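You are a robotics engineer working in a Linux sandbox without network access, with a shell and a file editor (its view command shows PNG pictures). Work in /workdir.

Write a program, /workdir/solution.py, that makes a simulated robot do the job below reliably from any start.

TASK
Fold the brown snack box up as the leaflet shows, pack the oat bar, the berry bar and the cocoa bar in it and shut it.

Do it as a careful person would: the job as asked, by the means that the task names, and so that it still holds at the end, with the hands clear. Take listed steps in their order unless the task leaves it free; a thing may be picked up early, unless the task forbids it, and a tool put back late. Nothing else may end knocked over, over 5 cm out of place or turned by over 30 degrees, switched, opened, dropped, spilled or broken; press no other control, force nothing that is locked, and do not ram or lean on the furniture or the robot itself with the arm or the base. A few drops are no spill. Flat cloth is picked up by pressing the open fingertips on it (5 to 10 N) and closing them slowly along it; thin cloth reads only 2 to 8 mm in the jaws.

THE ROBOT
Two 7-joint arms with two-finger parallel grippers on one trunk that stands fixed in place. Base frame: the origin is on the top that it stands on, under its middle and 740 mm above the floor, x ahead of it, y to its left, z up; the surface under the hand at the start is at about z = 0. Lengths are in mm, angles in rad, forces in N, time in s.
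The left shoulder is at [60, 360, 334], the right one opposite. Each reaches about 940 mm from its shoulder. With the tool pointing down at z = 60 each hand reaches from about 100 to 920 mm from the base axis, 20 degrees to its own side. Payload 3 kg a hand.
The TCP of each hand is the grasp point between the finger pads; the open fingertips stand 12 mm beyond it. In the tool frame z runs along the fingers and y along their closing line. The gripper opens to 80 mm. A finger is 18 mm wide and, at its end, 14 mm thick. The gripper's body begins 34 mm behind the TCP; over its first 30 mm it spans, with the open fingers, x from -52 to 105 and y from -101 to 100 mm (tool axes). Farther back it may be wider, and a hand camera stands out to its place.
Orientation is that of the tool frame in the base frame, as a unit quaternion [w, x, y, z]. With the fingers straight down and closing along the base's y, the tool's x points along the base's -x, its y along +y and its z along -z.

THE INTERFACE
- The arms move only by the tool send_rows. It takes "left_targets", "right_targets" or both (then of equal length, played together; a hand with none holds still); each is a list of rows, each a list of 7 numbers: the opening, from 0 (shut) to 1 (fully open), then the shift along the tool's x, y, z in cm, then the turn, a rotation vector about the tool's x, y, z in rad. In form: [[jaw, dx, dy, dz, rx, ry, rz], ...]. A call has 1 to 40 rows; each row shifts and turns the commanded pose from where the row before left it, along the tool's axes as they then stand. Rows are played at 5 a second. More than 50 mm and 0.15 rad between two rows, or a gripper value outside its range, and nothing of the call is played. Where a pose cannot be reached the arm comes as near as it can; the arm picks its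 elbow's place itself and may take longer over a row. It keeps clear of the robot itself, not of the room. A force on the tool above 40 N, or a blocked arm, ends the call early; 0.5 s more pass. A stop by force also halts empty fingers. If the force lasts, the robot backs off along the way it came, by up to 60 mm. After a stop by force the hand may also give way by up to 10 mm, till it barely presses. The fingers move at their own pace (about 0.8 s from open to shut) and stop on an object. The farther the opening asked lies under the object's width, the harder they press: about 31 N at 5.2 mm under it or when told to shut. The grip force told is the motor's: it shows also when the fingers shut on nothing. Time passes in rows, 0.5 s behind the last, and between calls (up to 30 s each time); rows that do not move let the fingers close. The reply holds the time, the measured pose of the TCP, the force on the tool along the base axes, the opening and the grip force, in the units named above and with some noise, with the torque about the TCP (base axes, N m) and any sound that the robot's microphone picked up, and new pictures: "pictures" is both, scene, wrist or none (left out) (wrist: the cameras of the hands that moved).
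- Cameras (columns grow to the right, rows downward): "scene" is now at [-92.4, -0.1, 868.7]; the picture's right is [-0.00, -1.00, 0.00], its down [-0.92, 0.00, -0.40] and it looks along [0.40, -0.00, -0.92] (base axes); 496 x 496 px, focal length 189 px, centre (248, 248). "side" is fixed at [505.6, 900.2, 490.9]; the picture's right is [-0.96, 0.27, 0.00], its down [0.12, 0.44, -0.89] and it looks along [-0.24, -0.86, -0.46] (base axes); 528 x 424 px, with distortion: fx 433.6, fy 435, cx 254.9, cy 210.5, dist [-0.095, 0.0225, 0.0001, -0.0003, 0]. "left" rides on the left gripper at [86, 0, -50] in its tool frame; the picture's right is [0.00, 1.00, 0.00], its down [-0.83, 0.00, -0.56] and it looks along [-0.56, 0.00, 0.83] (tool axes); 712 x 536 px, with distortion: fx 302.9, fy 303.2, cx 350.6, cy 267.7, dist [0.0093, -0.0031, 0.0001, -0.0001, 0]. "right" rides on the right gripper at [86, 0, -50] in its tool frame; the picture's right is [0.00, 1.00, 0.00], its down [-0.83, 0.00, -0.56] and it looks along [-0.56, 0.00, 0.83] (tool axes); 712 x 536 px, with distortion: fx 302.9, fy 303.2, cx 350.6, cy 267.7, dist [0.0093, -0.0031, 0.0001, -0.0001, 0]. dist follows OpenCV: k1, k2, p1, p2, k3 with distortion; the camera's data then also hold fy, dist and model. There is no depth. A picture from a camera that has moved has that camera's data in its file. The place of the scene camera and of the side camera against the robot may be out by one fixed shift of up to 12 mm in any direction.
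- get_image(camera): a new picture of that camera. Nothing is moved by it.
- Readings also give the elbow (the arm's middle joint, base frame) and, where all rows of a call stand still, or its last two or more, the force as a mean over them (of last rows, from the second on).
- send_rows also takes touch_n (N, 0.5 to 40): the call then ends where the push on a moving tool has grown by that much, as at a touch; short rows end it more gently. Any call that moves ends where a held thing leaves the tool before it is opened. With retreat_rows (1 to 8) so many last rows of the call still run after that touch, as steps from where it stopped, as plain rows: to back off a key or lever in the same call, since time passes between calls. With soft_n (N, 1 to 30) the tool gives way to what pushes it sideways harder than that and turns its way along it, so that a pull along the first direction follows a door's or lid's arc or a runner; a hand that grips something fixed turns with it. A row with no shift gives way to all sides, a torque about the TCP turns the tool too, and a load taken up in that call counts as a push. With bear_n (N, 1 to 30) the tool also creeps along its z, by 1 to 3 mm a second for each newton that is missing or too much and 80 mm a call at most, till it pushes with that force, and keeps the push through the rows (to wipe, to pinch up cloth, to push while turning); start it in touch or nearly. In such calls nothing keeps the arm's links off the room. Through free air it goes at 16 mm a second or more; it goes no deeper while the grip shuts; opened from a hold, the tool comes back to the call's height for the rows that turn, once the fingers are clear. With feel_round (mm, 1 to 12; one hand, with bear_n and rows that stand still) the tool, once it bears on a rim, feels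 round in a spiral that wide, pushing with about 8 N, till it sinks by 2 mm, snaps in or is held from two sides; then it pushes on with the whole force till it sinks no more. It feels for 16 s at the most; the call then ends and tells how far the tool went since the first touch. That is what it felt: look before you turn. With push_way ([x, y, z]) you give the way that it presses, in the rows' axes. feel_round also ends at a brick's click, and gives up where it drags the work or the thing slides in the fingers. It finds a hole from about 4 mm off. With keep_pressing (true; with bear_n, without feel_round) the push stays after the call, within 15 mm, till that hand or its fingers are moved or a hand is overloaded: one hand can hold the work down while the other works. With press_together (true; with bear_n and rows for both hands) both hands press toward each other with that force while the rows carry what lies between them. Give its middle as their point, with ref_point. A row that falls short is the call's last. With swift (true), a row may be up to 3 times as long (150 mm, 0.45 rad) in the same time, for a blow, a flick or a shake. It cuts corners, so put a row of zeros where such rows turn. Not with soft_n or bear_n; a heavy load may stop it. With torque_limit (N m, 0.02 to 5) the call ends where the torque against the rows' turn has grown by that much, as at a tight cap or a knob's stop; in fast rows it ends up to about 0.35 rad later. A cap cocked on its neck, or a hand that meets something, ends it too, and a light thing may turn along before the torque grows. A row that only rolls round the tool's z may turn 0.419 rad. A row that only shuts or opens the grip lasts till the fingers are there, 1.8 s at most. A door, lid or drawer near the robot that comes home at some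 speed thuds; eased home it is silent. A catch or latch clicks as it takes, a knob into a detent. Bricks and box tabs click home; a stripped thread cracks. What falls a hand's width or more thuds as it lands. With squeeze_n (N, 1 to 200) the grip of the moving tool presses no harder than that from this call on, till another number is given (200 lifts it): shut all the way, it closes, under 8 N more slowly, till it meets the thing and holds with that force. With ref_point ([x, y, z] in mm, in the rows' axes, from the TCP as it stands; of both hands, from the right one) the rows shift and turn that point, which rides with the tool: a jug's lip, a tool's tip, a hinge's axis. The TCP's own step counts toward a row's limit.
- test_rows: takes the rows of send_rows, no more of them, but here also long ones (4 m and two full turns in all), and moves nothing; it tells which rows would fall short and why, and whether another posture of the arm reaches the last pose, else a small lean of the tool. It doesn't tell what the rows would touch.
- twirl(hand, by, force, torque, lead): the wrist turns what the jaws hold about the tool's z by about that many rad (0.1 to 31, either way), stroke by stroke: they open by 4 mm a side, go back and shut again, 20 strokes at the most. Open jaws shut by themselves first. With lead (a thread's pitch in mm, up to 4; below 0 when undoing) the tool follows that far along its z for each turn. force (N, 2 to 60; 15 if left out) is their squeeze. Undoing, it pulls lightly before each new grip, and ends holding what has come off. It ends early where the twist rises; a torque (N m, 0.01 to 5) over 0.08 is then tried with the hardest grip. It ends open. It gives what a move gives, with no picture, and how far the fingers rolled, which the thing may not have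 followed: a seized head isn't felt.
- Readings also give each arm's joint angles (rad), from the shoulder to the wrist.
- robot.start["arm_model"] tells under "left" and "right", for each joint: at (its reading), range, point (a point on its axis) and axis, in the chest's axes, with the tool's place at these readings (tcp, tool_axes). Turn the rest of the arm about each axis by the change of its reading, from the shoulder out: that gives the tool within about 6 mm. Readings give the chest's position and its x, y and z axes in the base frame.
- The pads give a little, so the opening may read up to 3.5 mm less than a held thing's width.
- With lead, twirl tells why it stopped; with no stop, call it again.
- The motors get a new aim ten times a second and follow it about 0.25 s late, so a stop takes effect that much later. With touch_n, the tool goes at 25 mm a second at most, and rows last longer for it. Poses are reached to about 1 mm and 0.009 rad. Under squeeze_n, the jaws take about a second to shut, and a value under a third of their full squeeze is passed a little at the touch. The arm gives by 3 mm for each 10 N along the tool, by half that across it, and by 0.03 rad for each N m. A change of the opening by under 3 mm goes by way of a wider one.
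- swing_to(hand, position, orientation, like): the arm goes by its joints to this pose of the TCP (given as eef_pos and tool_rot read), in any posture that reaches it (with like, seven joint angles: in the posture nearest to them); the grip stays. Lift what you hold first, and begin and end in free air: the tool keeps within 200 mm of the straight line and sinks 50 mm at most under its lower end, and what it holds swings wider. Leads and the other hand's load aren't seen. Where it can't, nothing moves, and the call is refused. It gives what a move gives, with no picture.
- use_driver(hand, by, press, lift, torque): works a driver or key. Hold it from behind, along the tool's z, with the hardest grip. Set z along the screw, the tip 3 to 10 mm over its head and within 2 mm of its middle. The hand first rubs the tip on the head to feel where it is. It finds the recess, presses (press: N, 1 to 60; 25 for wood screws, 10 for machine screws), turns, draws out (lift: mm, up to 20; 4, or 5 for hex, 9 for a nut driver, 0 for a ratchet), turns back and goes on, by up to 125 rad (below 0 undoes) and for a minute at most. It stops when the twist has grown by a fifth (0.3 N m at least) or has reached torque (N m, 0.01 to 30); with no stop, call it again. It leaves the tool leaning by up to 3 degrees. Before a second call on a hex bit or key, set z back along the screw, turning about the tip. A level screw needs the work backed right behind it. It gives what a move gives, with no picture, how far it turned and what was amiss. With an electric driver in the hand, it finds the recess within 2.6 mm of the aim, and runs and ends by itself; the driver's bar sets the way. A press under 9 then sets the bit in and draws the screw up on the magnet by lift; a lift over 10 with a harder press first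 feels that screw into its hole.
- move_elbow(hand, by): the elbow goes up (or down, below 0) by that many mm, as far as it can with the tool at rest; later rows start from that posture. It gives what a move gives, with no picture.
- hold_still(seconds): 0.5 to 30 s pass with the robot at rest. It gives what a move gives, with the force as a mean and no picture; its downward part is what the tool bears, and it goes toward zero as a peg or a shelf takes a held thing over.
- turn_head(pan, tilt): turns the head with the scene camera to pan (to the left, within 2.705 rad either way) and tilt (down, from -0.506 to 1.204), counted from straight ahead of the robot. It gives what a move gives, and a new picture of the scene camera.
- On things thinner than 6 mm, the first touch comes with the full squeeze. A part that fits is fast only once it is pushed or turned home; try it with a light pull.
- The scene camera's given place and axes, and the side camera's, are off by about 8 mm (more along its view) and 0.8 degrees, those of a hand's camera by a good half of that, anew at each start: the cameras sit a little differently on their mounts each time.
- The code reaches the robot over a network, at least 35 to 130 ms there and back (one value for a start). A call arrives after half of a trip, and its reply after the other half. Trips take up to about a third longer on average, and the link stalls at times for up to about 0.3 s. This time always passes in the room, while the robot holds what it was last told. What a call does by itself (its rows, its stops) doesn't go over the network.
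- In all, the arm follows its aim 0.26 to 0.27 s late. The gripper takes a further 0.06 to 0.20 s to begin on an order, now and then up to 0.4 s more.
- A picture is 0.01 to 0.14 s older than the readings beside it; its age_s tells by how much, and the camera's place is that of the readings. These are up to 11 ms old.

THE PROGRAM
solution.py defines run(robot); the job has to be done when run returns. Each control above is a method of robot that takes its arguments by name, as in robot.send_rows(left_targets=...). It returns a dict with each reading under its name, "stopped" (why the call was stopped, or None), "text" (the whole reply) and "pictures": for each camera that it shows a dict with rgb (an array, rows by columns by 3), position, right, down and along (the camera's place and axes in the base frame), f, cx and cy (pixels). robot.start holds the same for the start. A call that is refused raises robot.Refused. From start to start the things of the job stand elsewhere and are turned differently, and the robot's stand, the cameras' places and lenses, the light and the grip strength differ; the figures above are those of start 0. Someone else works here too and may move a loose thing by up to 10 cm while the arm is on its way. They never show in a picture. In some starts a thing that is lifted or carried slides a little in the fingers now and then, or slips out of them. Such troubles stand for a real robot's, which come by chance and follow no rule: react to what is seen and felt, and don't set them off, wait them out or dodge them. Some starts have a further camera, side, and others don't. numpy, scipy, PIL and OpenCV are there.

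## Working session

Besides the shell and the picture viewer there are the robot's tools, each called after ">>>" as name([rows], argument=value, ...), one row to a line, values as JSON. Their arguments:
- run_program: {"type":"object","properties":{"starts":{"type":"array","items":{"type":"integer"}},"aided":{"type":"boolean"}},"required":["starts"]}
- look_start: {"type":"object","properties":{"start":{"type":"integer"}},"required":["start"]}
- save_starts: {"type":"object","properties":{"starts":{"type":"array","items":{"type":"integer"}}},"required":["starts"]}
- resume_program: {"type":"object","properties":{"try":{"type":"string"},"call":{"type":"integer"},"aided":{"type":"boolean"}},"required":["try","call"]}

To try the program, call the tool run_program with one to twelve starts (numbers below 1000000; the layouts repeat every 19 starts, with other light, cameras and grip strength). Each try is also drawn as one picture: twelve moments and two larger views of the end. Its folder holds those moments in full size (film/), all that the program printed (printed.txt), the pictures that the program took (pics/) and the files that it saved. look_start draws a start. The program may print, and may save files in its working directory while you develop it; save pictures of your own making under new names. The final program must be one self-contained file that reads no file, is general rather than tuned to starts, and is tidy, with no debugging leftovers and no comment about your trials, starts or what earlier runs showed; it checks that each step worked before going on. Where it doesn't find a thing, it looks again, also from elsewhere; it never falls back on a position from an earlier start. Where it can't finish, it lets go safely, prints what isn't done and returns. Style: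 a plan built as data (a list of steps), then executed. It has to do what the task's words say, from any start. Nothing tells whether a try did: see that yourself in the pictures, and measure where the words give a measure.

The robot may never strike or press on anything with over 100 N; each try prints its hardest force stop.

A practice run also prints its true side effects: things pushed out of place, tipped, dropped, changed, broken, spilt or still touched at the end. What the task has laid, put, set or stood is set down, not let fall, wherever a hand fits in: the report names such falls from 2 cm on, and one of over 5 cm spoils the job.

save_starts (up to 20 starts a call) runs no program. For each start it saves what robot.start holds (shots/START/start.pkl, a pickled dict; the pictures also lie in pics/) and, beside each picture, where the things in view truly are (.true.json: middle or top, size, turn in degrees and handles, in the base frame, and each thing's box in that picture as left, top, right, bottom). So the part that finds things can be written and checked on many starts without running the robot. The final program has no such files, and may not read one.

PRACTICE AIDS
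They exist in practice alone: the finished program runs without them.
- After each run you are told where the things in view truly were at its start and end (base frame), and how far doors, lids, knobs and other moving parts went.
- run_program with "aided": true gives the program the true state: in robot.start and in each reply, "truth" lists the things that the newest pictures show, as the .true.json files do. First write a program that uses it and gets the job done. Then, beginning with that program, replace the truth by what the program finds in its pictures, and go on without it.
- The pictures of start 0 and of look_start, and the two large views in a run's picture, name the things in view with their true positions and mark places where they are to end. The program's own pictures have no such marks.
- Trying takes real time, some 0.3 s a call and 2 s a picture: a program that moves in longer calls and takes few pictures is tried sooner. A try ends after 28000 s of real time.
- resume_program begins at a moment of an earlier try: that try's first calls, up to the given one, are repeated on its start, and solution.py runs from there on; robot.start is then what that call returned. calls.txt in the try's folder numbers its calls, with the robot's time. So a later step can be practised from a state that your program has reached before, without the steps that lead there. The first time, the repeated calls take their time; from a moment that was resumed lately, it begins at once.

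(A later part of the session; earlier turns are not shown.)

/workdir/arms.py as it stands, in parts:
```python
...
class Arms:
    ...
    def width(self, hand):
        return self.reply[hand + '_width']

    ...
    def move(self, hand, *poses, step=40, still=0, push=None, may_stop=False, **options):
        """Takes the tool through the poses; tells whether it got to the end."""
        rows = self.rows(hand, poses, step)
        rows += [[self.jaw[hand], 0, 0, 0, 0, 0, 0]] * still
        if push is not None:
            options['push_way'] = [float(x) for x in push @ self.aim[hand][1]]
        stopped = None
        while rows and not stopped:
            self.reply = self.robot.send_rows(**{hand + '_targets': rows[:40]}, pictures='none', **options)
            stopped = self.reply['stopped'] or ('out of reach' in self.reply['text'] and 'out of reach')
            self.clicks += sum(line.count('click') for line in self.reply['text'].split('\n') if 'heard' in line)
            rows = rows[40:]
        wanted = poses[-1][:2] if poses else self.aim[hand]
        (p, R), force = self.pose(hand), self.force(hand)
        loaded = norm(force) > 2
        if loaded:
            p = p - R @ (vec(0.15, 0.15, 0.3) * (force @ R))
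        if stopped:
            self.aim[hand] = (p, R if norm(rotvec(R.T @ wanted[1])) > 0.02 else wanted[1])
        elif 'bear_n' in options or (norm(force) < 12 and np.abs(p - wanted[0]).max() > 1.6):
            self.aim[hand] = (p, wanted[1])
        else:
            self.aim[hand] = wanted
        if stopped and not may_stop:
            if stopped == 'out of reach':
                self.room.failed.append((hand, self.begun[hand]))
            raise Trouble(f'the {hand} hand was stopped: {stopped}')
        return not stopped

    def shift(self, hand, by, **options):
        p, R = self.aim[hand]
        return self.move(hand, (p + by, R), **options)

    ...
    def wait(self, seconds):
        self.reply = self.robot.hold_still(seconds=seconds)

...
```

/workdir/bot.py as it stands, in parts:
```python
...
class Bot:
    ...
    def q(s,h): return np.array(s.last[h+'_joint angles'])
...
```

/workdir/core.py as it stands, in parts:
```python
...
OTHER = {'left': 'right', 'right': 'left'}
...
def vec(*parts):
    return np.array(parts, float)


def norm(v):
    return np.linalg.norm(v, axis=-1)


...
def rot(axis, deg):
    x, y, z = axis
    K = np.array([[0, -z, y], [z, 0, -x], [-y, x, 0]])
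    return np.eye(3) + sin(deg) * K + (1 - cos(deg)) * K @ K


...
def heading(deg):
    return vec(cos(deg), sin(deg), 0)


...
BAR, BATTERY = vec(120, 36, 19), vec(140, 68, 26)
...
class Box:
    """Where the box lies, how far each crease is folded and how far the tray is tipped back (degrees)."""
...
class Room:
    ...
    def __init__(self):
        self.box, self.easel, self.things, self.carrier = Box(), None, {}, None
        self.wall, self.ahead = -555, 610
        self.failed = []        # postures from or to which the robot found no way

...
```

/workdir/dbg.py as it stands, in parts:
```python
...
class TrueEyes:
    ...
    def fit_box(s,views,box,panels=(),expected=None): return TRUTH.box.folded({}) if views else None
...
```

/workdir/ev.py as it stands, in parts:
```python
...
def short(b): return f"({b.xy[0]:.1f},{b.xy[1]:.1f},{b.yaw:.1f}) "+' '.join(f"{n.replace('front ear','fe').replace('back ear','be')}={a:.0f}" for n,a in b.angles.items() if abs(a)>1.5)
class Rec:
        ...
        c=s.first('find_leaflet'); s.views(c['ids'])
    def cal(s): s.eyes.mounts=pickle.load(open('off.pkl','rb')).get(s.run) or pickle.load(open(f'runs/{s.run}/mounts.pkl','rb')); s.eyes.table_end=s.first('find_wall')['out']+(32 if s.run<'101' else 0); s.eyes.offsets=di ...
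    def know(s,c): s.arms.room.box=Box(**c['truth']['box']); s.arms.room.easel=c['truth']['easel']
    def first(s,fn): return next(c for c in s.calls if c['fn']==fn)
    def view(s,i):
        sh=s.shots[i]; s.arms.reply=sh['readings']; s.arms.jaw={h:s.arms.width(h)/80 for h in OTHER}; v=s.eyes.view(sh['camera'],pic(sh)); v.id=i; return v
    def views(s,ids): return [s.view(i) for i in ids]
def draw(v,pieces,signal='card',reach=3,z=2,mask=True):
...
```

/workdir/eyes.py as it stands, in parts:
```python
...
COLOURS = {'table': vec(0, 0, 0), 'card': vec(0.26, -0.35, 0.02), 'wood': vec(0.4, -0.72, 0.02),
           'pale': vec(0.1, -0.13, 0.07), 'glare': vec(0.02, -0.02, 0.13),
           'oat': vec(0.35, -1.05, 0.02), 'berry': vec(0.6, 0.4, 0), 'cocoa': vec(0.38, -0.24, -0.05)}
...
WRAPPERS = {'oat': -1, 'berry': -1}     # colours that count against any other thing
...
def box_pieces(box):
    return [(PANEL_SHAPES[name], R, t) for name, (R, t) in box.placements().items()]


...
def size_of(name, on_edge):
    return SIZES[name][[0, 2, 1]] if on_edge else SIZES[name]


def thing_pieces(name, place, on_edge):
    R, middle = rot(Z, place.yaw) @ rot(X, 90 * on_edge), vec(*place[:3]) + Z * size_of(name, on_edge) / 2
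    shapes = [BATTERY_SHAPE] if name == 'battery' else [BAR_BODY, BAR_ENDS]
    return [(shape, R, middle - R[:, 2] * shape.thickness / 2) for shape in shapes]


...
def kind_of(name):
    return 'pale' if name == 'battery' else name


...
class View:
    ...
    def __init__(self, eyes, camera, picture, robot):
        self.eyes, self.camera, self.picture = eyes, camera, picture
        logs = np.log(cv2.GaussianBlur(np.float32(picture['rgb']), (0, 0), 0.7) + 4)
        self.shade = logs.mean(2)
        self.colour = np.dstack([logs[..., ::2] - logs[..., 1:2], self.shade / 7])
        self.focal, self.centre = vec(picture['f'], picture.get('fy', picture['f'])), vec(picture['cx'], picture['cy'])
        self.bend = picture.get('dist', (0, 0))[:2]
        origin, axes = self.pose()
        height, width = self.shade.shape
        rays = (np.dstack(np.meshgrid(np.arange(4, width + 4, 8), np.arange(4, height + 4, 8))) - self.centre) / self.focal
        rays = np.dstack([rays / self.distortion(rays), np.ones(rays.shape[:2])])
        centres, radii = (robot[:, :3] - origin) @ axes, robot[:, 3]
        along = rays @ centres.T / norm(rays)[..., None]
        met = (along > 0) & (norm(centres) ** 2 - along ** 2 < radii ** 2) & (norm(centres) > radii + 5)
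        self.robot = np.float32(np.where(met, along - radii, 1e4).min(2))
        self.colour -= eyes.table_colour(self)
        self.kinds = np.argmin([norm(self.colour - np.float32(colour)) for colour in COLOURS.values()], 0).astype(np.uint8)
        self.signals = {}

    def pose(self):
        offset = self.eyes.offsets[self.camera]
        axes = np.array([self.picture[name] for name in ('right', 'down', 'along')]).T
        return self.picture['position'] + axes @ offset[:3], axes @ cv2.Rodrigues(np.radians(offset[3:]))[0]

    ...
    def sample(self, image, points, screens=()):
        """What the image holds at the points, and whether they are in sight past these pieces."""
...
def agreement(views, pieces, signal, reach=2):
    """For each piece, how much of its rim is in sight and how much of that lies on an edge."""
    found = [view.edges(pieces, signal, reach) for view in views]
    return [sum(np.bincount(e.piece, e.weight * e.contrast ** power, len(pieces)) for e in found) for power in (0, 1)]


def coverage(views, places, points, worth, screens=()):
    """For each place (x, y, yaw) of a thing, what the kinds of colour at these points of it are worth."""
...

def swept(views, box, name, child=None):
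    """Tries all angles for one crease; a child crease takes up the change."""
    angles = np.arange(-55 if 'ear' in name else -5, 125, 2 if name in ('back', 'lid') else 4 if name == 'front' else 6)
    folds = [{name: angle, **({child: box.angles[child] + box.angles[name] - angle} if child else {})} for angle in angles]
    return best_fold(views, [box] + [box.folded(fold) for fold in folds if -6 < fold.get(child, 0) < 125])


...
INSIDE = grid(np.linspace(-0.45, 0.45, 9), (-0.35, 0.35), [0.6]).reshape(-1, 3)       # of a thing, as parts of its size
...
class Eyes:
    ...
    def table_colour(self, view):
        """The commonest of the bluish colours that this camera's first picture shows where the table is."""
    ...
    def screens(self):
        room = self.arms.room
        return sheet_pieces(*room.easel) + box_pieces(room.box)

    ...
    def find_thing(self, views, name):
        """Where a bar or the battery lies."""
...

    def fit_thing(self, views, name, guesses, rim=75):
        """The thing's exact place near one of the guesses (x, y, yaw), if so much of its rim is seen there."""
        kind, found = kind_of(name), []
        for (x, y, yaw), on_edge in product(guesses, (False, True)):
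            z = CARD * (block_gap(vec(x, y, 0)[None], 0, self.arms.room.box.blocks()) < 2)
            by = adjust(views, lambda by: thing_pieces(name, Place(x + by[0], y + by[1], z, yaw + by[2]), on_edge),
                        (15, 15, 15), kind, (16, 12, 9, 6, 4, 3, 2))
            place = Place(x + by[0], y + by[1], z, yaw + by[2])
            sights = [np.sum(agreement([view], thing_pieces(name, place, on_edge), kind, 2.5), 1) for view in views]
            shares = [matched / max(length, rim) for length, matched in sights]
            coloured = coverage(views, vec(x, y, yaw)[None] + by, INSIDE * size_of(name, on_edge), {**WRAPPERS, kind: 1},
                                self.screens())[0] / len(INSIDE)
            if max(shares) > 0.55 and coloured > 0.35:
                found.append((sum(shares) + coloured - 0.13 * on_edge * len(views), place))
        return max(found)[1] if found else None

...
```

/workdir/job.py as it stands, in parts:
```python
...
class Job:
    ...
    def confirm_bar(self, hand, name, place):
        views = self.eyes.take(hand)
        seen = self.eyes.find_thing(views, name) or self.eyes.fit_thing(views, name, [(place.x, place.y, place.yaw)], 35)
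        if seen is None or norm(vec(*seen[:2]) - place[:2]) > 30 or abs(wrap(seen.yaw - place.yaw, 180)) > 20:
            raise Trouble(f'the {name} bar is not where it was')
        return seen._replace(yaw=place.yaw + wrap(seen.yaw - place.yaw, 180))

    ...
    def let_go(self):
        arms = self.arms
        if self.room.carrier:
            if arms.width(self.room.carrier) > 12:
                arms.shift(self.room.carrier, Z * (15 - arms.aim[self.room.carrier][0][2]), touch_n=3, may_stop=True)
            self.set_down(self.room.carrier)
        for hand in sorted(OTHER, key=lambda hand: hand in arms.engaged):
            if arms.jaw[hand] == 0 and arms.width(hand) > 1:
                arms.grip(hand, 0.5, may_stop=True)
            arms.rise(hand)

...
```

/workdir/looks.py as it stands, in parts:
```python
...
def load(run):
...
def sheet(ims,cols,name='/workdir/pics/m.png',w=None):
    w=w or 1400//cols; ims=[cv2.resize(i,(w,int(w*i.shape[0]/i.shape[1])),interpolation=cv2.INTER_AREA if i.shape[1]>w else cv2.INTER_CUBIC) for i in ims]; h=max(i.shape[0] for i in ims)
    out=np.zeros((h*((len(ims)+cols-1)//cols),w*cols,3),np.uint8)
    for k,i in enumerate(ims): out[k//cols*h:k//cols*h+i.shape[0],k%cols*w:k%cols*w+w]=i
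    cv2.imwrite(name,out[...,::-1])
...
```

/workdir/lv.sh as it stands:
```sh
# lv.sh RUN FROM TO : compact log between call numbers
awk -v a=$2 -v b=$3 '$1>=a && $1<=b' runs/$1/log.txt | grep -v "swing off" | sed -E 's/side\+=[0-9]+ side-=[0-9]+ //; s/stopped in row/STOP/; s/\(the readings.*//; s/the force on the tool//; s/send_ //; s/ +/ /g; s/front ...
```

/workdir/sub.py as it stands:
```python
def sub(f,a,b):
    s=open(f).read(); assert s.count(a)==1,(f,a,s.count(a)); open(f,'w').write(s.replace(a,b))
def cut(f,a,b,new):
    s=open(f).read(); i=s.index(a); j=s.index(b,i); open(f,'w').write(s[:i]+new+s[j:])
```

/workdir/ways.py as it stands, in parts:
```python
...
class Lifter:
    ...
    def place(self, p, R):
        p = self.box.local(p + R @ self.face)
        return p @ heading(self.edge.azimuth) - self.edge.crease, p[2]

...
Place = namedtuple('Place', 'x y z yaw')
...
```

View /workdir/pics/m.png

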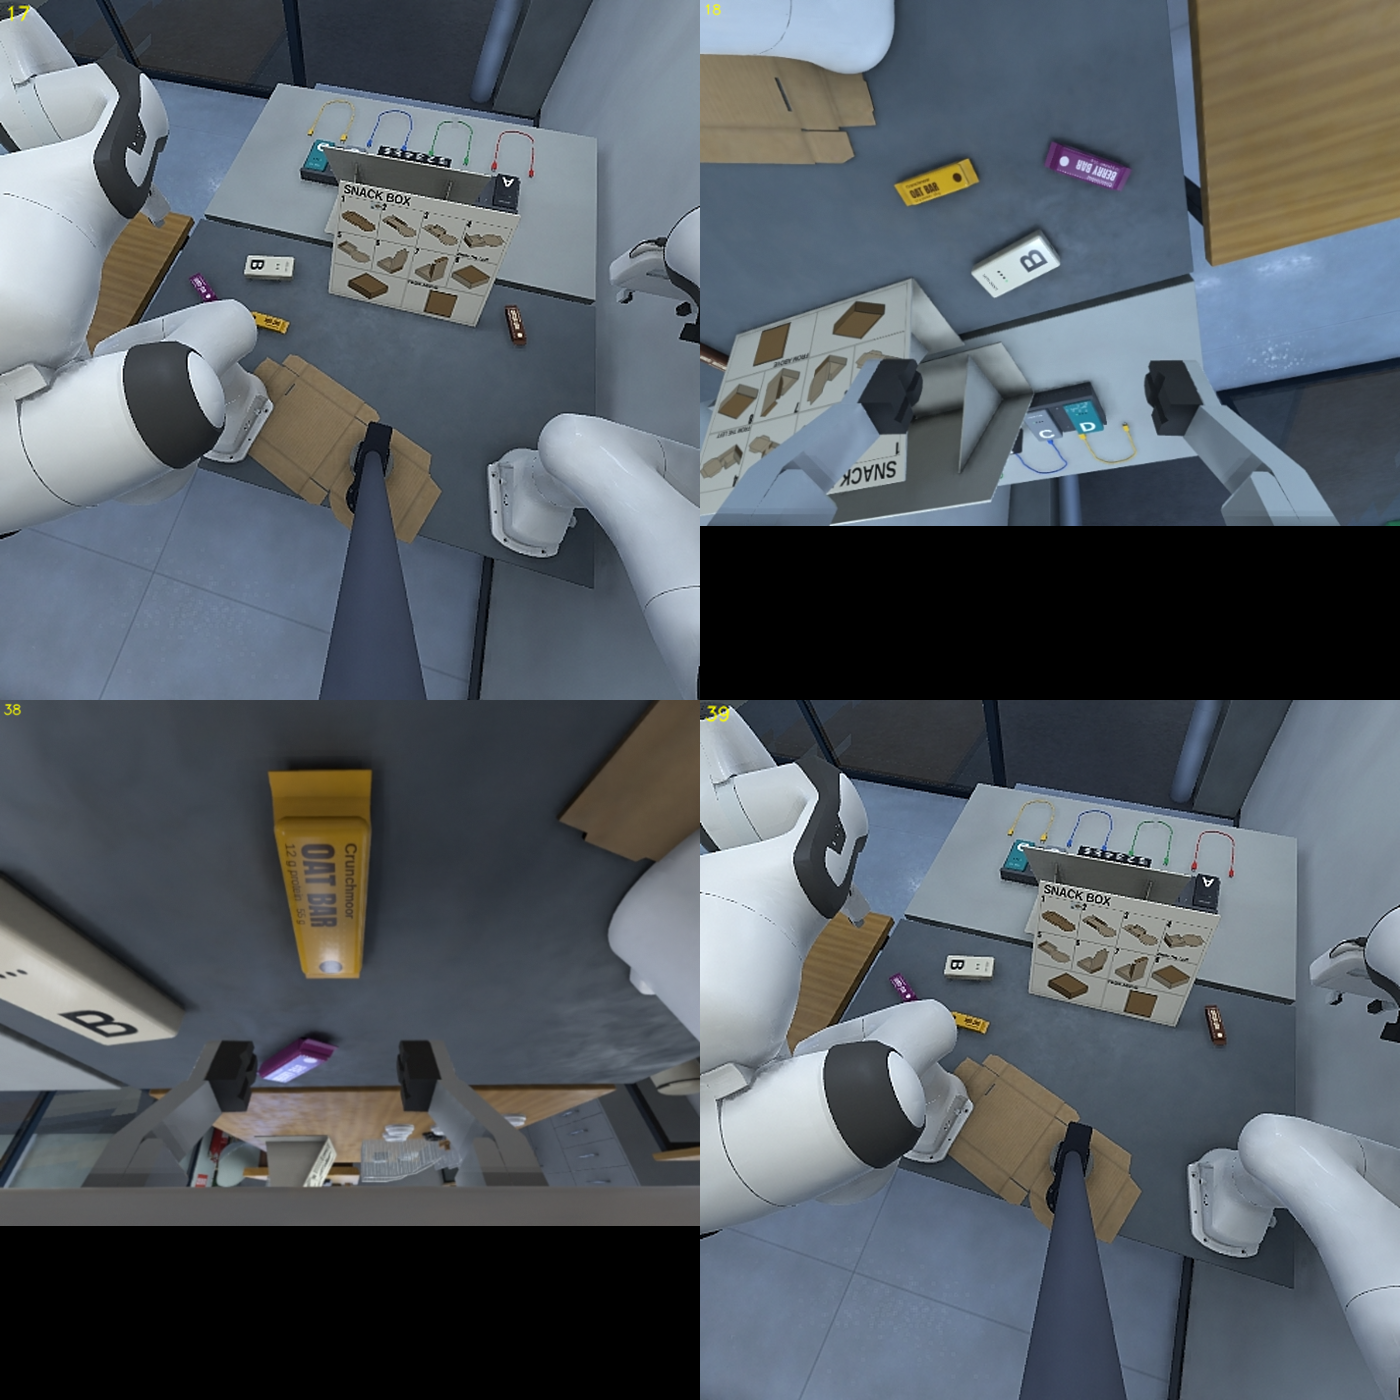

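```bash
cd /workdir && cat > t.py <<'E'
from ev import *
r=Rec('111_start92'); r.eyes.mounts=pickle.load(open(f'runs/{r.run}/mounts.pkl','rb')); r.eyes.table_end=r.first('find_wall')['out']; r.eyes.offsets=dict(r.eyes.mounts); r.eyes.slack=.2
c=[c for c in r.calls if c['ids']==[38]][0]; r.know(c); v=r.view(38); T=Place(*c['truth']['bars']['oat'][0]); print(T,r.eyes.table)
pcs=thing_pieces('oat',T,False); print(np.sum(agreement([v],pcs,'oat',2.5),1))
P=vec(*T[:3])+INSIDE*BAR@rot(Z,T.yaw).T; col,seen=v.sample(v.colour,P,r.eyes.screens()); print(col,seen,[list(COLOURS)[k] for k in v.sample(v.kinds,P)[0]])
sheet([draw(v,pcs,'oat',z=1),cv2.applyColorMap(v.kinds*36,cv2.COLORMAP_JET)],2)
E
OMP_NUM_THREADS=1 python t.py
```

```text
Place(x=280.0, y=367.0, z=0, yaw=89.0) {'scene': array([-0.14,  0.12,  0.64], dtype=float32), 'left': array([-0.18,  0.15,  0.66], dtype=float32), 'right': array([-0.09,  0.11,  0.64], dtype=float32)}
[87.04 81.28]
[[ 0.37 -1.12 -0.02]
 [ 0.37 -1.35 -0.05]
 [ 0.36 -1.25 -0.03]
 [ 0.36 -1.43 -0.04]
 [ 0.3  -0.6   0.01]
 [ 0.33 -0.99 -0.01]
 [ 0.26 -0.44  0.02]
 [ 0.31 -0.74 -0.  ]
 [ 0.28 -0.47  0.  ]
 [ 0.32 -0.82 -0.  ]
 [ 0.3  -0.65  0.03]
 [ 0.33 -0.79  0.01]
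 [ 0.3  -0.61  0.04]
 [ 0.31 -0.73  0.03]
 [ 0.28 -0.57  0.05]
 [ 0.3  -0.76  0.04]
 [ 0.29 -0.55  0.05]
 [ 0.31 -0.75  0.05]] [ True  True  True  True  True  True  True  True  True  True  True  True  True  True  True  True  True  True] ['oat', 'oat', 'oat', 'oat', 'wood', 'oat', 'card', 'wood', 'card', 'wood', 'wood', 'wood', 'wood', 'wood', 'wood', 'wood', 'card', 'wood']
```

View /workdir/pics/m.png

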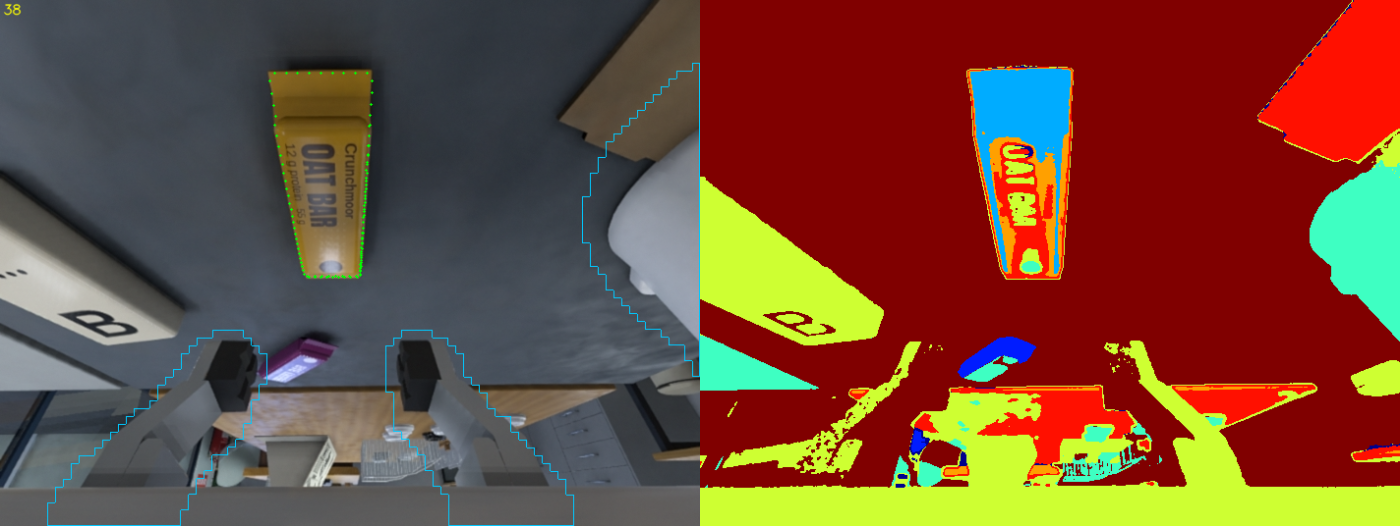

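```bash
cd /workdir && sh lv.sh 111_start97 768 806 190; echo; sh lv.sh 111_start98 425 446 190; echo; for s in 91 93 94 96; do grep -B3 -A1 "passed its limit" runs/111_start$s/log.txt | sed -E 's/\(the readings.*//; s/ +/ /g' | cut -c1-200; echo; done
```

```text
 768 1277.8 r [ 3. -67.1 56.1] F [-1.3 -3.2 4.2] w 79.8
 769 1278.8 l [19.9 91.8 70.2] F [0.4 4.3 0.2] w 0.0
 770 1279.6 r [ 2.9 -66.2 53.3] F [ 0.7 -5.3 5.6] w 79.7
 771 1280.9 l [ 19.6 106.9 76. ] F [ 1.1 -0.2 0.6] w 0.0
 772 1282.3 r [ 2.6 -63.8 43.2] F [-0.3 0.6 2.7] w 80.0
 773 1283.3 l [ 19.3 105.5 120.1] F [ 0.1 -0.9 -0.3] w 0.0
 775 1287.3 r [ 0.4 -95.1 151.5] F [ 0.1 -0.6 0. ] w 79.4
 776 1290.4 swing l [-28.1 490. 380. ] F [-0.1 0.3 -1.4] w 0.0
 777 1292.5 swing r [ 57.8 -126.8 249.7] F [-0.6 -0.1 -0.4] w 79.4
 779 1292.5 fit_box [165, 166] (311.4,41.7,0.7) fe+=82 fe-=81 be+=86 be-=87 front=87 top=77 inner=87 back=124 lid=59 flap=62 wing+=93 wing-=90 err [-0.3 -1.1] -0.0 fe+-8 fe--9 top-9 inner-7 
 779 1292.5 begin 37 l[-89,0,90,45,1]
 780 1296.8 l [-25.6 488.7 379.8] F [ 0.5 -0.3 0.5] w 39.9
 781 1300.4 swing l [-89. -0.2 85.7] F [ 0.5 -0. 0.1] w 39.9
 782 1300.4 fit_box [167] (311.1,31.8,0.6) fe+=82 fe-=81 be+=86 be-=88 front=87 top=77 inner=87 back=127 lid=61 flap=62 wing+=93 wing-=89 err [ -0.9 -11.2] -0.1 fe+-8 fe--8 top-9 inner-7 bac
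 783 1300.4 fit_box [167, 168] (311.2,40.3,0.5) fe+=82 fe-=81 be+=86 be-=88 front=84 top=77 inner=87 back=125 lid=59 flap=62 wing+=93 wing-=90 err [-0.7 -2.7] -0.1 fe+-8 fe--9 front-5 top-9 
 783 1300.4 !! TROUBLE the box is not where it was
 784 1304.7 swing l [-25.6 488.2 380.4] F [ 0.7 -0. 1.1] w 39.9
 785 1306.7 swing r [ 59.1 3.5 249.4] F [-0.7 0.2 -0.2] w 79.4
 787 1306.7 fit_box [169, 170] (311.3,41.3,0.6) fe+=82 fe-=82 be+=86 be-=87 front=87 top=76 inner=87 back=88 lid=88 flap=63 wing+=93 wing-=90 err [-0.6 -1.7] -0.1 fe+-8 fe--8 top-9 inner-7 f
 787 1306.7 == STEP 22 make_way_for_leaflet real 1675 cpu 122
 787 1306.7 begin 69 l[0] ea12
 788 1312.4 swing r [ 14.9 -419.7 370.3] F [ 0.8 -0.3 -0.2] w 79.4
 789 1313.7 l [-26.2 489.1 379.9] F [-0.2 0.2 0.3] w 79.9
 790 1316.8 swing l [163.6 118.8 261.6] F [-0.4 -1.2 0.2] w 79.9
 791 1318.3 swing l [102.4 0.5 112. ] F [-1.4 0.2 0.1] w 79.9
 792 1321.4 l [101.9 1. 51.5] F [-0.4 -0.3 -0.7] w 79.9 touch_n=5
 793 1323.4 l [50.5 -1.5 52.1] F [ 1. -0.4 1. ] w 79.9
 794 1324.3 l [55.4 -1.5 52. ] F [ 0.9 1.8 -0.5] w 79.9
 795 1325.3 l [104.2 -0.1 118.7] F [-0.1 0. -0.2] w 79.9
 796 1327.5 swing l [ 58.6 -0.8 249.5] F [ 0.9 -0.3 -0.3] w 79.9
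 798 1327.5 fit_box [171, 172] (264.1,39.3,0.8) fe+=82 fe-=83 be+=86 be-=87 front=87 top=76 inner=87 back=87 lid=88 flap=65 wing+=93 wing-=90 err [-1.3 -0.3] -0.2 fe+-7 fe--7 top-9 inner-7 f
 798 1327.5 == STEP 23 put_leaflet_back real 1689 cpu 122
 799 1331.3 swing l [ 22. 490.3 379.9] F [ 0.2 -0.1 -0.1] w 79.9
 802 1331.3 find_leaflet [173, 174, 175] (array([ 515. , -145.7]), np.float64(-0.694149484669001)) err [ 0. -4.7] 0.3 0.5s
 802 1331.3 begin 211 r[-1] ah13 ea-12
 803 1333.6 r [ 60.5 -418.2 370.2] F [-0.8 -0.4 -0.4] w 63.7
 804 1336.7 swing r [ 312.2 -189.6 315.5] F [-0.1 -1. -0.5] w 63.7
 806 1336.7 find_leaflet [176, 177] (array([ 517.6, -140.4]), np.float64(-0.6686238209311155)) err [2.6 0.6] 0.3 0.6s

 425 735.2 r [-89.4 -50.1 84.8] F [ 0.7 -0.7 0.2] w 40.0
 426 735.2 fit_box [84] (283.8,236.4,0.1) fe+=85 fe-=83 be+=87 be-=82 front=84 top=79 inner=86 back=33 err [0.6 0.2] 0.1 fe--7 front-5 top-8 inner-6 [1.00] 0.1s
 427 738.9 swing r [ 44.6 -614.5 370.1] F [0.4 0.5 0.4] w 40.0
 427 738.9 begin 51 l[-15,-180,90,0]
 428 742.3 swing l [ -15.3 -160.8 87.8] F [-0.7 -0.2 -0.1] w 80.0
 429 742.3 fit_box [85] (283.7,237.0,-0.2) fe+=85 fe-=83 be+=88 be-=85 front=84 top=79 inner=86 back=34 err [0.5 0.9] -0.1 fe--7 front-5 top-8 inner-6 [0.91] 0.1s
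 430 744.2 l [ -13.9 -176. 40.4] F [-0.2 0.4 0.3] w 80.0
 431 745.2 l [ -15.8 -177.9 20.6] F [ 0.2 0.1 -0.2] w 80.0
 432 747.5 l [ -15.5 -178.4 15.2] F [-1. 2. 7.8] w 80.0 bear_n=7
 433 748.3 l [ -15.5 -178.4 15.1] F [-2.6 3.3 20.4] w 80.0
 434 749.1 l [ -15.5 -178.4 15. ] F [-3.5 5.1 23.7] w 80.0
 434 749.1 begin 26 r[30,0]
 435 750.4 r [ 47.3 -614.8 370.2] F [0.1 0.7 0.3] w 0.0 | hold [-3.8 4.7 23.9] dq 0.000
 436 752.8 swing r [ 30.7 -367.6 82.2] F [0.3 0.2 0.1] w 0.0 | hold [-2.7 4.2 24.5] dq 0.001
 438 752.8 fit_box [86, 87] (283.8,237.0,-0.2) floor=34 fe+=85 fe-=83 be+=88 be-=85 front=84 top=79 inner=86 back=34 err [0.8 1. ] -0.2 fe--7 front-5 top-8 inner-6 [0.84] 0.1s
 439 752.8 fit_box [86, 87, 88] (283.7,237.0,-0.2) floor=34 fe+=85 fe-=83 be+=88 be-=85 front=84 top=79 inner=86 back=34 err [0.7 0.9] -0.2 fe--7 front-5 top-8 inner-6 [0.84] 0.1s
 439 752.8 !! TROUBLE the box is not where it was
 440 754.4 r [ 30.8 -366.9 85.2] F [ 0. -0.3 -0.4] w 0.0 | hold [-2.6 4.3 24.5] dq 0.001
 441 755.3 l [ -14.5 -178.3 22. ] F [-0.6 0.3 -0.2] w 80.0
 442 756.5 l [ -12.8 -176.8 86.7] F [ 0.4 1.2 -0.2] w 80.0
 443 759.0 swing r [ 47.8 -615. 370.1] F [ 0.9 -1. -0.2] w 0.0
 444 761.2 swing l [ 0.1 -255.3 249.8] F [-0.4 0.2 0.3] w 80.0
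 446 761.2 fit_box [89, 90] (283.2,237.2,-0.0) fe+=84 fe-=83 be+=87 be-=85 front=85 top=79 inner=86 back=31 lid=-2 flap=-5 err [-0.1 0.8] 0.3 fe+-5 fe--7 top-8 inner-6 flap-5 [0.97] 0.3s
 446 761.2 begin 52 l[-15,-180,90,0]

 111 191.0 fit_box [33] (172.0,4.6,5.7) err [-0. 1.3] 0.1 [1.00] 0.1s
 112 192.2 send_ l [ 9.1 15.4 22.2] F [0.8 0. 0.4] w 0.0
 113 194.8 send_ l [ 8.3 15.6 16.7] F [ 0.7 5.3 10.7] w 0.0 bear_n=10
 114 196.1 send_ l [12.6 7.3 18.4] F [ 0.5 -3.2 9.4] w 3.5 bear_n=10 stopped in row 4 (left hand): the force on the tool passed its limit at 40 N 
 115 197.1 send_ l [13.4 8.3 88.8] F [-0.2 0.5 0.7] w 0.0

 414 690.0 send_ l [25.1 82.1 22.7] F [-0.1 -4.8 0.4] w 25.8 | hold [-2.9 0.1 18.4] dq 0.000
 415 691.7 send_ l [24.9 84.2 25.4] F [-0.4 -4. 0.2] w 19.4 | hold [-3. 1. 18.] dq 0.000
 415 691.7 !! TROUBLE forced
 416 692.8 send_ l [25.8 81.7 61.7] F [-0.2 -0.1 0.6] w 33.4 | hold [-0.2 -0.8 3.6] dq 0.004 stopped in row 2 (right hand): the force on the tool passed its limit at 40 N 
 417 693.6 send_ l [25.4 82.6 85.3] F [ 0.2 -1.3 -1.5] w 18.3 | hold [-0.3 -0.5 2.5] dq 0.002
--
 634 1045.1 send_ l [170.5 354. 18.3] F [0.1 0.1 0.5] w 35.6 squeeze_n=16
 635 1047.0 send_ l [169. 354.6 83.8] F [-0.5 0.4 -0.6] w 13.3 stopped in row 4 (left hand): the held thing left the tool; the commanded pose is now the measured one
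 635 1047.0 !! TROUBLE the left hand was stopped: stopped in row 4 (left hand): the held thing left the tool; the commanded pose is now the measured one
 636 1050.0 send_ l [168.8 355.5 31.2] F [ 0.1 0.6 -0.1] w 0.2 touch_n=3 stopped in row 2 (left hand): the force on the tool passed its limit at 40 N 
 637 1051.3 send_ l [168.7 355.5 31.3] F [-0. 0.4 0.1] w 46.5 squeeze_n=200

 356 559.6 send_ l [24.9 81.5 23.1] F [ 0.3 -3.5 1.8] w 25.3 | hold [-2.9 0.9 18.1] dq 0.001
 357 560.8 send_ l [25. 84.1 24.6] F [-0.7 -6. 0.8] w 21.3 | hold [-2. 3.4 17.8] dq 0.003
 357 560.8 !! TROUBLE forced
 358 562.1 send_ l [23.5 86.9 79.7] F [0.4 0.1 0.1] w 18.5 | hold [-0.5 -0.2 2.8] dq 0.003 stopped in row 2 (right hand): the force on the tool passed its limit at 40 N 
 359 562.8 send_ l [23.5 86.9 84.3] F [-0.8 0.2 -0.7] w 18.5 | hold [-1.3 -0.7 1.4] dq 0.000

 181 311.3 send_ r [49. 1.1 15.3] F [ 3.1 0.3 11.9] w 79.3
 182 312.1 send_ r [49. 1.1 15.3] F [ 3. -2.7 16.1] w 79.3
 183 313.4 send_ l [-125.1 133.4 27.1] F [-0.1 0.3 0.7] w 0.0 | hold [ 4.6 -2. 16.6] dq 0.000
 184 317.6 send_ l [-53.1 114.4 28.4] F [-0.7 0.5 1.6] w 0.0 | hold [0.1 0.7 1.6] dq 0.009 stopped in row 19 (right hand): the force on the tool passed its limit at 40 N 
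 184 317.6 !! TROUBLE the left hand was stopped: stopped in row 19 (right hand): the force on the tool passed its limit at 40 N 
 185 318.6 send_ l [-53.7 114.2 83.8] F [-0.1 0.3 -1.2] w 0.0 | hold [-0.3 -0.3 0.6] dq 0.002
--
 353 589.4 send_ l [24.7 80.7 22.6] F [ 0.3 -2. 1.4] w 25.9 | hold [-2.6 0.7 17.5] dq 0.000
 354 591.1 send_ l [24.9 83.1 23.7] F [ 0.2 -7.5 -0.5] w 22.2 | hold [-2.2 3.5 16.8] dq 0.002
 354 591.1 !! TROUBLE forced
 355 592.4 send_ l [24.2 84.4 81.9] F [-0.5 0. 0.5] w 19.9 | hold [0.1 0.1 1.1] dq 0.005 stopped in row 2 (right hand): the force on the tool passed its limit at 40 N 
 356 593.7 send_ l [24.1 84. 84.7] F [-0.3 -0.4 -0.9] w 19.6 | hold [-0.2 0.2 1.2] dq 0.002
```

```bash
cd /workdir && python - <<'E'
from sub import *
sub('ev.py',"    def cal(s): s.eyes.mounts=pickle.load(open('off.pkl','rb')).get(s.run) or","    def cal(s): s.eyes.mounts=(s.run<'109' and pickle.load(open('off.pkl','rb')).get(s.run)) or")
E
cat > t.py <<'E'
from ev import *
ims=[]
r=Rec('111_start97'); r.cal()
c=[c for c in r.calls if c['ids']==[165,166]][0]; r.know(c); v=r.view(165); a=c['args']
sh,b=r.eyes.fit_box([v,r.view(166)],Box(**a[0]),a[1],a[2],True); print(sh,short(b)); ims.append(draw(v,box_pieces(b),z=2)[100:900,250:1200]); ims.append(draw(v,box_pieces(Box(**c['truth']['box'])),z=2)[100:900,250:1200])
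r=Rec('111_start98'); r.cal()
c=[c for c in r.calls if c['ids']==[86,87]][0]; r.know(c); vs=r.views([86,87]); a=c['args']
sh,b=r.eyes.fit_box(vs,Box(**a[0]),a[1]); print(sh); ims+=[draw(v,box_pieces(b),z=2,reach=2) for v in vs]
sheet(ims,2)
E
OMP_NUM_THREADS=1 python t.py
```

```text
0.9737140787639285 (311.4,41.7,0.7) side+=88 side-=89 fe+=82 fe-=81 be+=86 be-=87 front=87 top=77 inner=87 back=124 lid=59 flap=62 wing+=93 wing-=90
0.8436485142432415
```

View /workdir/pics/m.png

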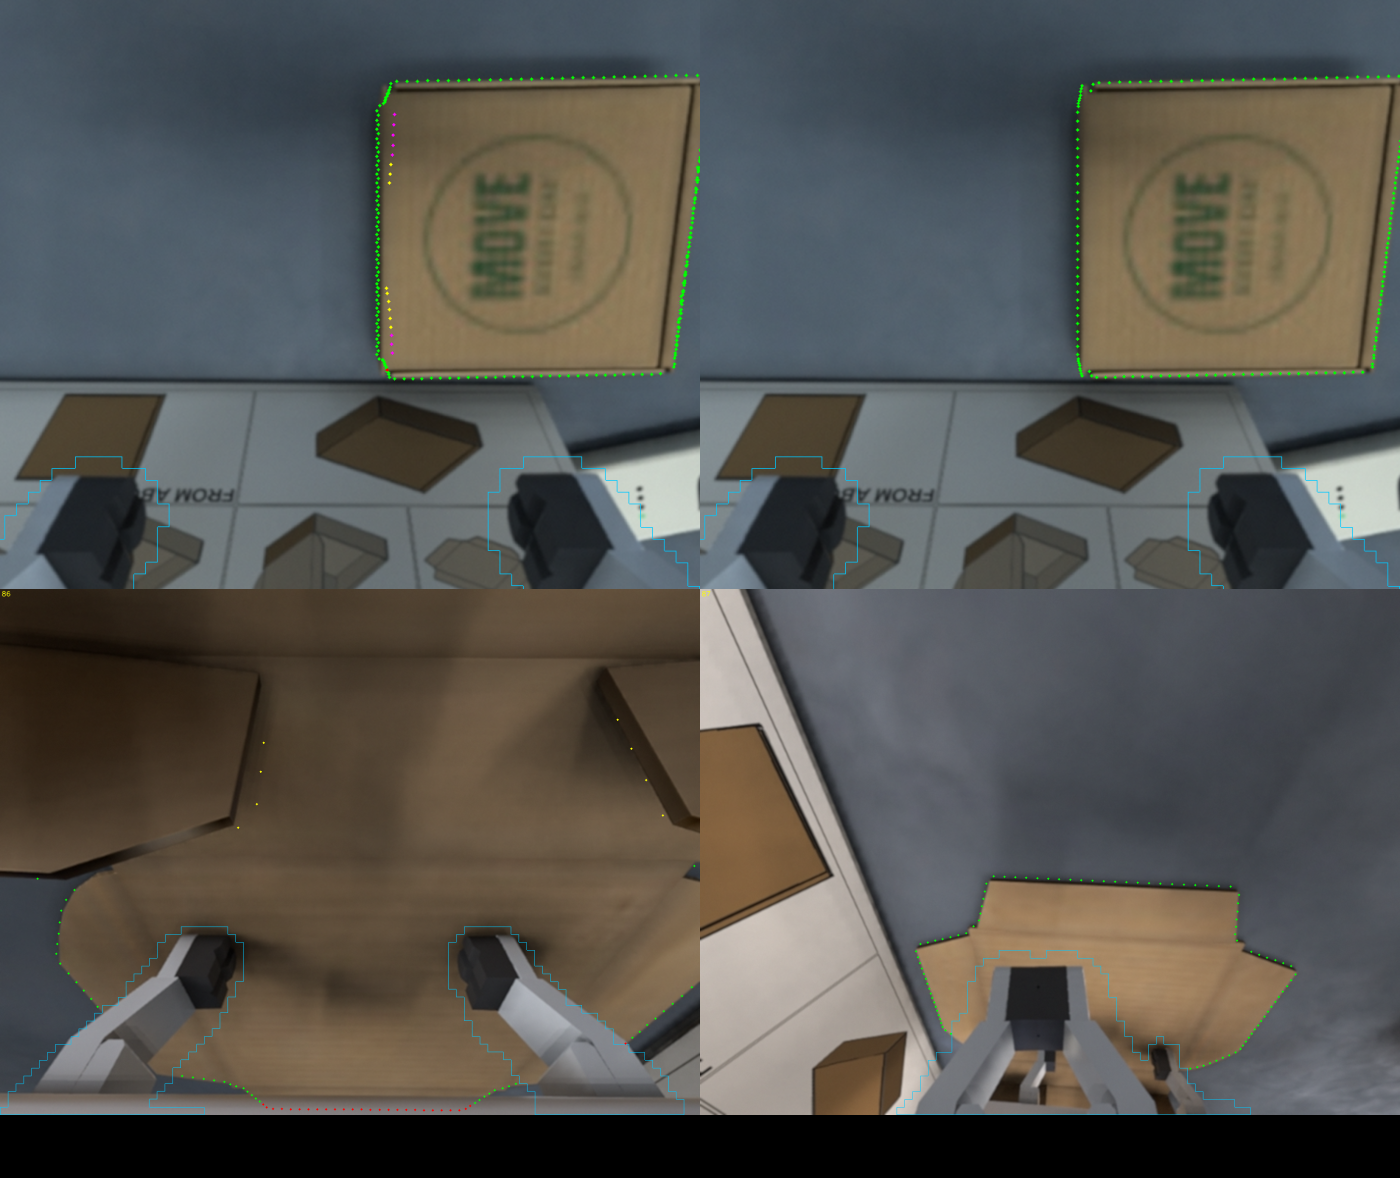

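```bash
cd /workdir && python - <<'E'
from sub import *
sub('eyes.py','''    angles = np.arange(-55 if 'ear' in name else -5, 125, 2 if name in ('back', 'lid') else 4 if name == 'front' else 6)
''','''    angles = np.arange(*SWEEPS.get(name, (-55 if 'ear' in name else -5, 125, 6)))
''')
sub('eyes.py','''def swept(views, box, name, child=None):''','''SWEEPS = {'back': (-5, 96, 2), 'lid': (-5, 125, 2), 'front': (-5, 100, 4)}


def swept(views, box, name, child=None):''')
sub('eyes.py','''        self.colour -= eyes.table_colour(self)
''','''        if camera in OTHER:
            self.robot[-len(self.robot) // 11:] = 0     # the gripper's own body
        self.colour -= eyes.table_colour(self)
''')
sub('eyes.py','''    def fit_thing(self, views, name, guesses, rim=75):
        """The thing's exact place near one of the guesses (x, y, yaw), if so much of its rim is seen there."""''','''    def fit_thing(self, views, name, guesses, rim=75, colour=0.35):
        """The thing's exact place near one of the guesses (x, y, yaw), if so much of its rim and colour is seen there."""''')
sub('eyes.py','and coloured > 0.35:','and coloured >= colour:')
sub('job.py','''        seen = self.eyes.find_thing(views, name) or self.eyes.fit_thing(views, name, [(place.x, place.y, place.yaw)], 35)
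''','''        seen = self.eyes.find_thing(views, name) or self.eyes.fit_thing(views, name, [(place.x, place.y, place.yaw)], 35, 0)
''')
E
cat > tb2.py <<'E'
# close-up confirms: true place, and the bar displaced
from ev import *
rng=np.random.default_rng(0)
for run in sys.argv[1:]:
    r=Rec(run); r.cal(); out=[]
    for c in r.calls:
        if c['fn']!='find_bar' or len(c['ids'])!=1: continue
        r.know(c); name=c['args'][0]; vs=r.views(c['ids'])
        if vs[0].pose()[0][2]>220 or name not in c['truth']['bars']: continue
        T=Place(*c['truth']['bars'][name][0])
        p=r.eyes.fit_thing(vs,name,[(T.x+2,T.y-2,T.yaw+1)],35,0)
        col=coverage(vs,vec(T.x,T.y,T.yaw)[None],INSIDE*BAR,{**WRAPPERS,name:1},r.eyes.screens())[0]/18
        s=f"{name[0]}{col:.1f}:"+('None' if p is None else f"{norm(vec(*p[:2])-T[:2]):.0f}")
        for k in range(8):
            d=heading(T.yaw+(rng.uniform(0,360) if k>3 else 180*k))*rng.uniform(20,100); q=r.eyes.fit_thing(vs,name,[(T.x+d[0],T.y+d[1],T.yaw)],35,0)
            if q is not None and norm(vec(*q[:2])-T[:2])>8: s+=f"!{'l' if k<4 else ''}{norm(vec(*q[:2])-T[:2]):.0f}"
        out.append(s)
    print(run,*out,flush=True)
E
export OMP_NUM_THREADS=1; (python tb2.py 111_start{88,89,90,91,92,93} > o0 2>&1 &  python tb2.py 111_start{94,95,96,97,98,101} > o1 2>&1; wait); cat o0 o1
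```

```text
111_start88 o0.6:1!l32 b0.7:1!l33!45
111_start89 b1.0:1!31 o0.9:1 b0.9:1!l46!l32!15
111_start90 o0.8:1!l48!l39 c0.8:1!l50!l50 o0.6:2 b0.9:2!l46!32
111_start91 o0.6:1!l13 c0.7:1!l47!19 o1.0:1!l29!29 b0.8:2!l47!47
111_start92 o0.3:1!96 o0.3:1!l68!l96 o0.3:1!l40!l84 o0.3:1!l69 o0.3:1!l77!96 o0.3:1!l68!l96 o0.3:1!l52!l68!96!96 o0.3:1!l96!l69
111_start93 o0.6:1!l50 c0.8:1!l50!l64!l31 o0.8:1 o0.9:0!61 b0.9:0!45
111_start94 o0.6:3!l65!l41!l32 b1.0:2!l95!l34!l68!l37!40 o0.7:2 b0.9:1!l57 c0.6:0!l20!l32!9
111_start95 o0.6:1!l16!l34 b0.8:1!l55
111_start96 c0.8:1!l47 o0.8:0!l33!29 o0.6:1 b1.0:2!l56
111_start97 o0.8:4!l23!l33 o1.0:2!l20 o0.9:1!l15 o0.9:0 c0.9:1!l34!l30 b0.6:2!l47!l17
111_start98 o1.0:2 o0.8:1!l63!19 b1.0:1!l31!l66!66 b1.0:1!l45
111_start101 o0.8:3!l99!l57!l33 b1.0:2!l47!l66!l17!17 o0.7:1!l52 b0.8:1!l20!l20!54
```

```bash
cd /workdir && cat > t.py <<'E'
from ev import *
import collections
for run in sys.argv[1:]:
    r=Rec(run); r.cal(); out=[]
    for c in r.calls:
        if c['fn']!='find_bar' or len(c['ids'])!=1: continue
        r.know(c); name=c['args'][0]; vs=r.views(c['ids'])
        if name not in c['truth']['bars']: continue
        T=Place(*c['truth']['bars'][name][0])
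        k,seen=vs[0].sample(vs[0].kinds,vec(*T[:3])+INSIDE*BAR@rot(Z,T.yaw).T,r.eyes.screens()); n=collections.Counter(list(COLOURS)[i] for i in k[seen])
        if n[name]<12 or n['table']: out.append(name[0]+('^' if vs[0].pose()[0][2]>220 else '')+':'+''.join(f'{a[:2]}{b}' for a,b in n.most_common()))
    print(run,*out,flush=True)
E
export OMP_NUM_THREADS=1; (python t.py $(ls runs | grep ^111) > o0 2>&1 &  python t.py $(ls runs | grep -E '^109|^108') > o1 2>&1; wait); cat o0 o1
```

```text
111_start101 b:be15pa2ta1
111_start88 o:oa10wo6ca1pa1 b:be12pa4gl1ta1
111_start89
111_start90
111_start91 o:oa10ca3wo3pa2
111_start92 o:wo10oa5ca3 o:wo7oa6ca5 o:wo7oa6ca5 o:wo8oa5ca5 o:wo8oa5ca5 o:wo9oa5ca4 o:wo9oa5ca4 o:wo8oa5ca5
111_start93 o:oa10wo5ca2pa1
111_start94 o:oa11ca4wo2pa1 b:be16pa1ta1 c:co11pa4ca3
111_start95 o:oa11wo4ca3
111_start96 o:oa10wo6ca2
111_start97 b:be11pa7
111_start98
Traceback (most recent call last):
  File "/workdir/t.py", line 4, in <module>
    r=Rec(run); r.cal(); out=[]
  File "/workdir/ev.py", line 10, in __init__
    c=s.first('find_leaflet'); s.views(c['ids'])
  File "/workdir/ev.py", line 13, in first
    def first(s,fn): return next(c for c in s.calls if c['fn']==fn)
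                            ~~~~^^^^^^^^^^^^^^^^^^^^^^^^^^^^^^^^^^^
StopIteration
```

```bash
cd /workdir && python - <<'E'
from sub import *
sub('eyes.py','''rim=75, colour=0.35):
        """The thing's exact place near one of the guesses (x, y, yaw), if so much of its rim and colour is seen there."""
        kind, found = kind_of(name), []
''','''rim=75, sheen=0):
        """The thing's exact place near one of the guesses (x, y, yaw), if so much of its rim is seen there.

        With sheen, washed-out colours count for that much."""
        kind, found = kind_of(name), []
        worth = {**dict.fromkeys(COLOURS, sheen), 'table': -4 * sheen, **WRAPPERS, kind: 1}
''')
sub('eyes.py','''INSIDE * size_of(name, on_edge), {**WRAPPERS, kind: 1},
                                self.screens())[0] / len(INSIDE)
            if max(shares) > 0.55 and coloured >= colour:''','''INSIDE * size_of(name, on_edge), worth, self.screens())[0] / len(INSIDE)
            if max(shares) > 0.55 and coloured > 0.35:''')
sub('job.py','35, 0)\n','''35, 0.5)
        if seen is None:
            self.arms.shun(hand)
''')
sub('arms.py','''                self.room.failed.append((hand, self.begun[hand]))
''','''                self.shun(hand)
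''')
sub('arms.py','''    def shift(self, hand, by, **options):''','''    def shun(self, hand):
        """Has the next attempt begin from another posture, if there is one."""
        self.room.failed.append((hand, self.begun[hand]))

    def shift(self, hand, by, **options):''')
sub('core.py','# postures from or to which the robot found no way','# postures that have not served')
sub('job.py','''        if self.room.carrier:
            if arms.width(self.room.carrier) > 12:''','''        if self.room.carrier:
            arms.wait(1)
            if arms.width(self.room.carrier) > 12:''')
sub('job.py','if arms.jaw[hand] == 0 and arms.width(hand) > 1:','if arms.jaw[hand] < 0.4 and arms.width(hand) > 1:')
E
sed -i 's/35,0)/35,.5)/' tb2.py
export OMP_NUM_THREADS=1; (python tb2.py 111_start{88,89,90,91,92,93} > o0 2>&1 &  python tb2.py 111_start{94,95,96,97,98,101} > o1 2>&1; wait); cat o0 o1
```

```text
111_start88 o0.6:1 b0.7:1
111_start89 b1.0:1 o0.9:1 b0.9:1
111_start90 o0.8:1!l48 c0.8:1 o0.6:2 b0.9:2
111_start91 o0.6:1!l13 c0.7:1!19 o1.0:1 b0.8:2
111_start92 o0.3:1 o0.3:1 o0.3:1 o0.3:1 o0.3:1 o0.3:1 o0.3:1 o0.3:1
111_start93 o0.6:1 c0.8:1!l31 o0.8:1 o0.9:0 b0.9:0
111_start94 o0.6:3 b1.0:2!40 o0.7:2 b0.9:1 c0.6:0!l20!9
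111_start95 o0.6:1!l16 b0.8:1
111_start96 c0.8:1 o0.8:0 o0.6:1 b1.0:2
111_start97 o0.8:4!l23!l33 o1.0:2!l20 o0.9:1!l15 o0.9:0 c0.9:1 b0.6:2
111_start98 o1.0:2 o0.8:1!19 b1.0:1 b1.0:1
111_start101 o0.8:3!l33 b1.0:2 o0.7:1 b0.8:1!l20!l20
```

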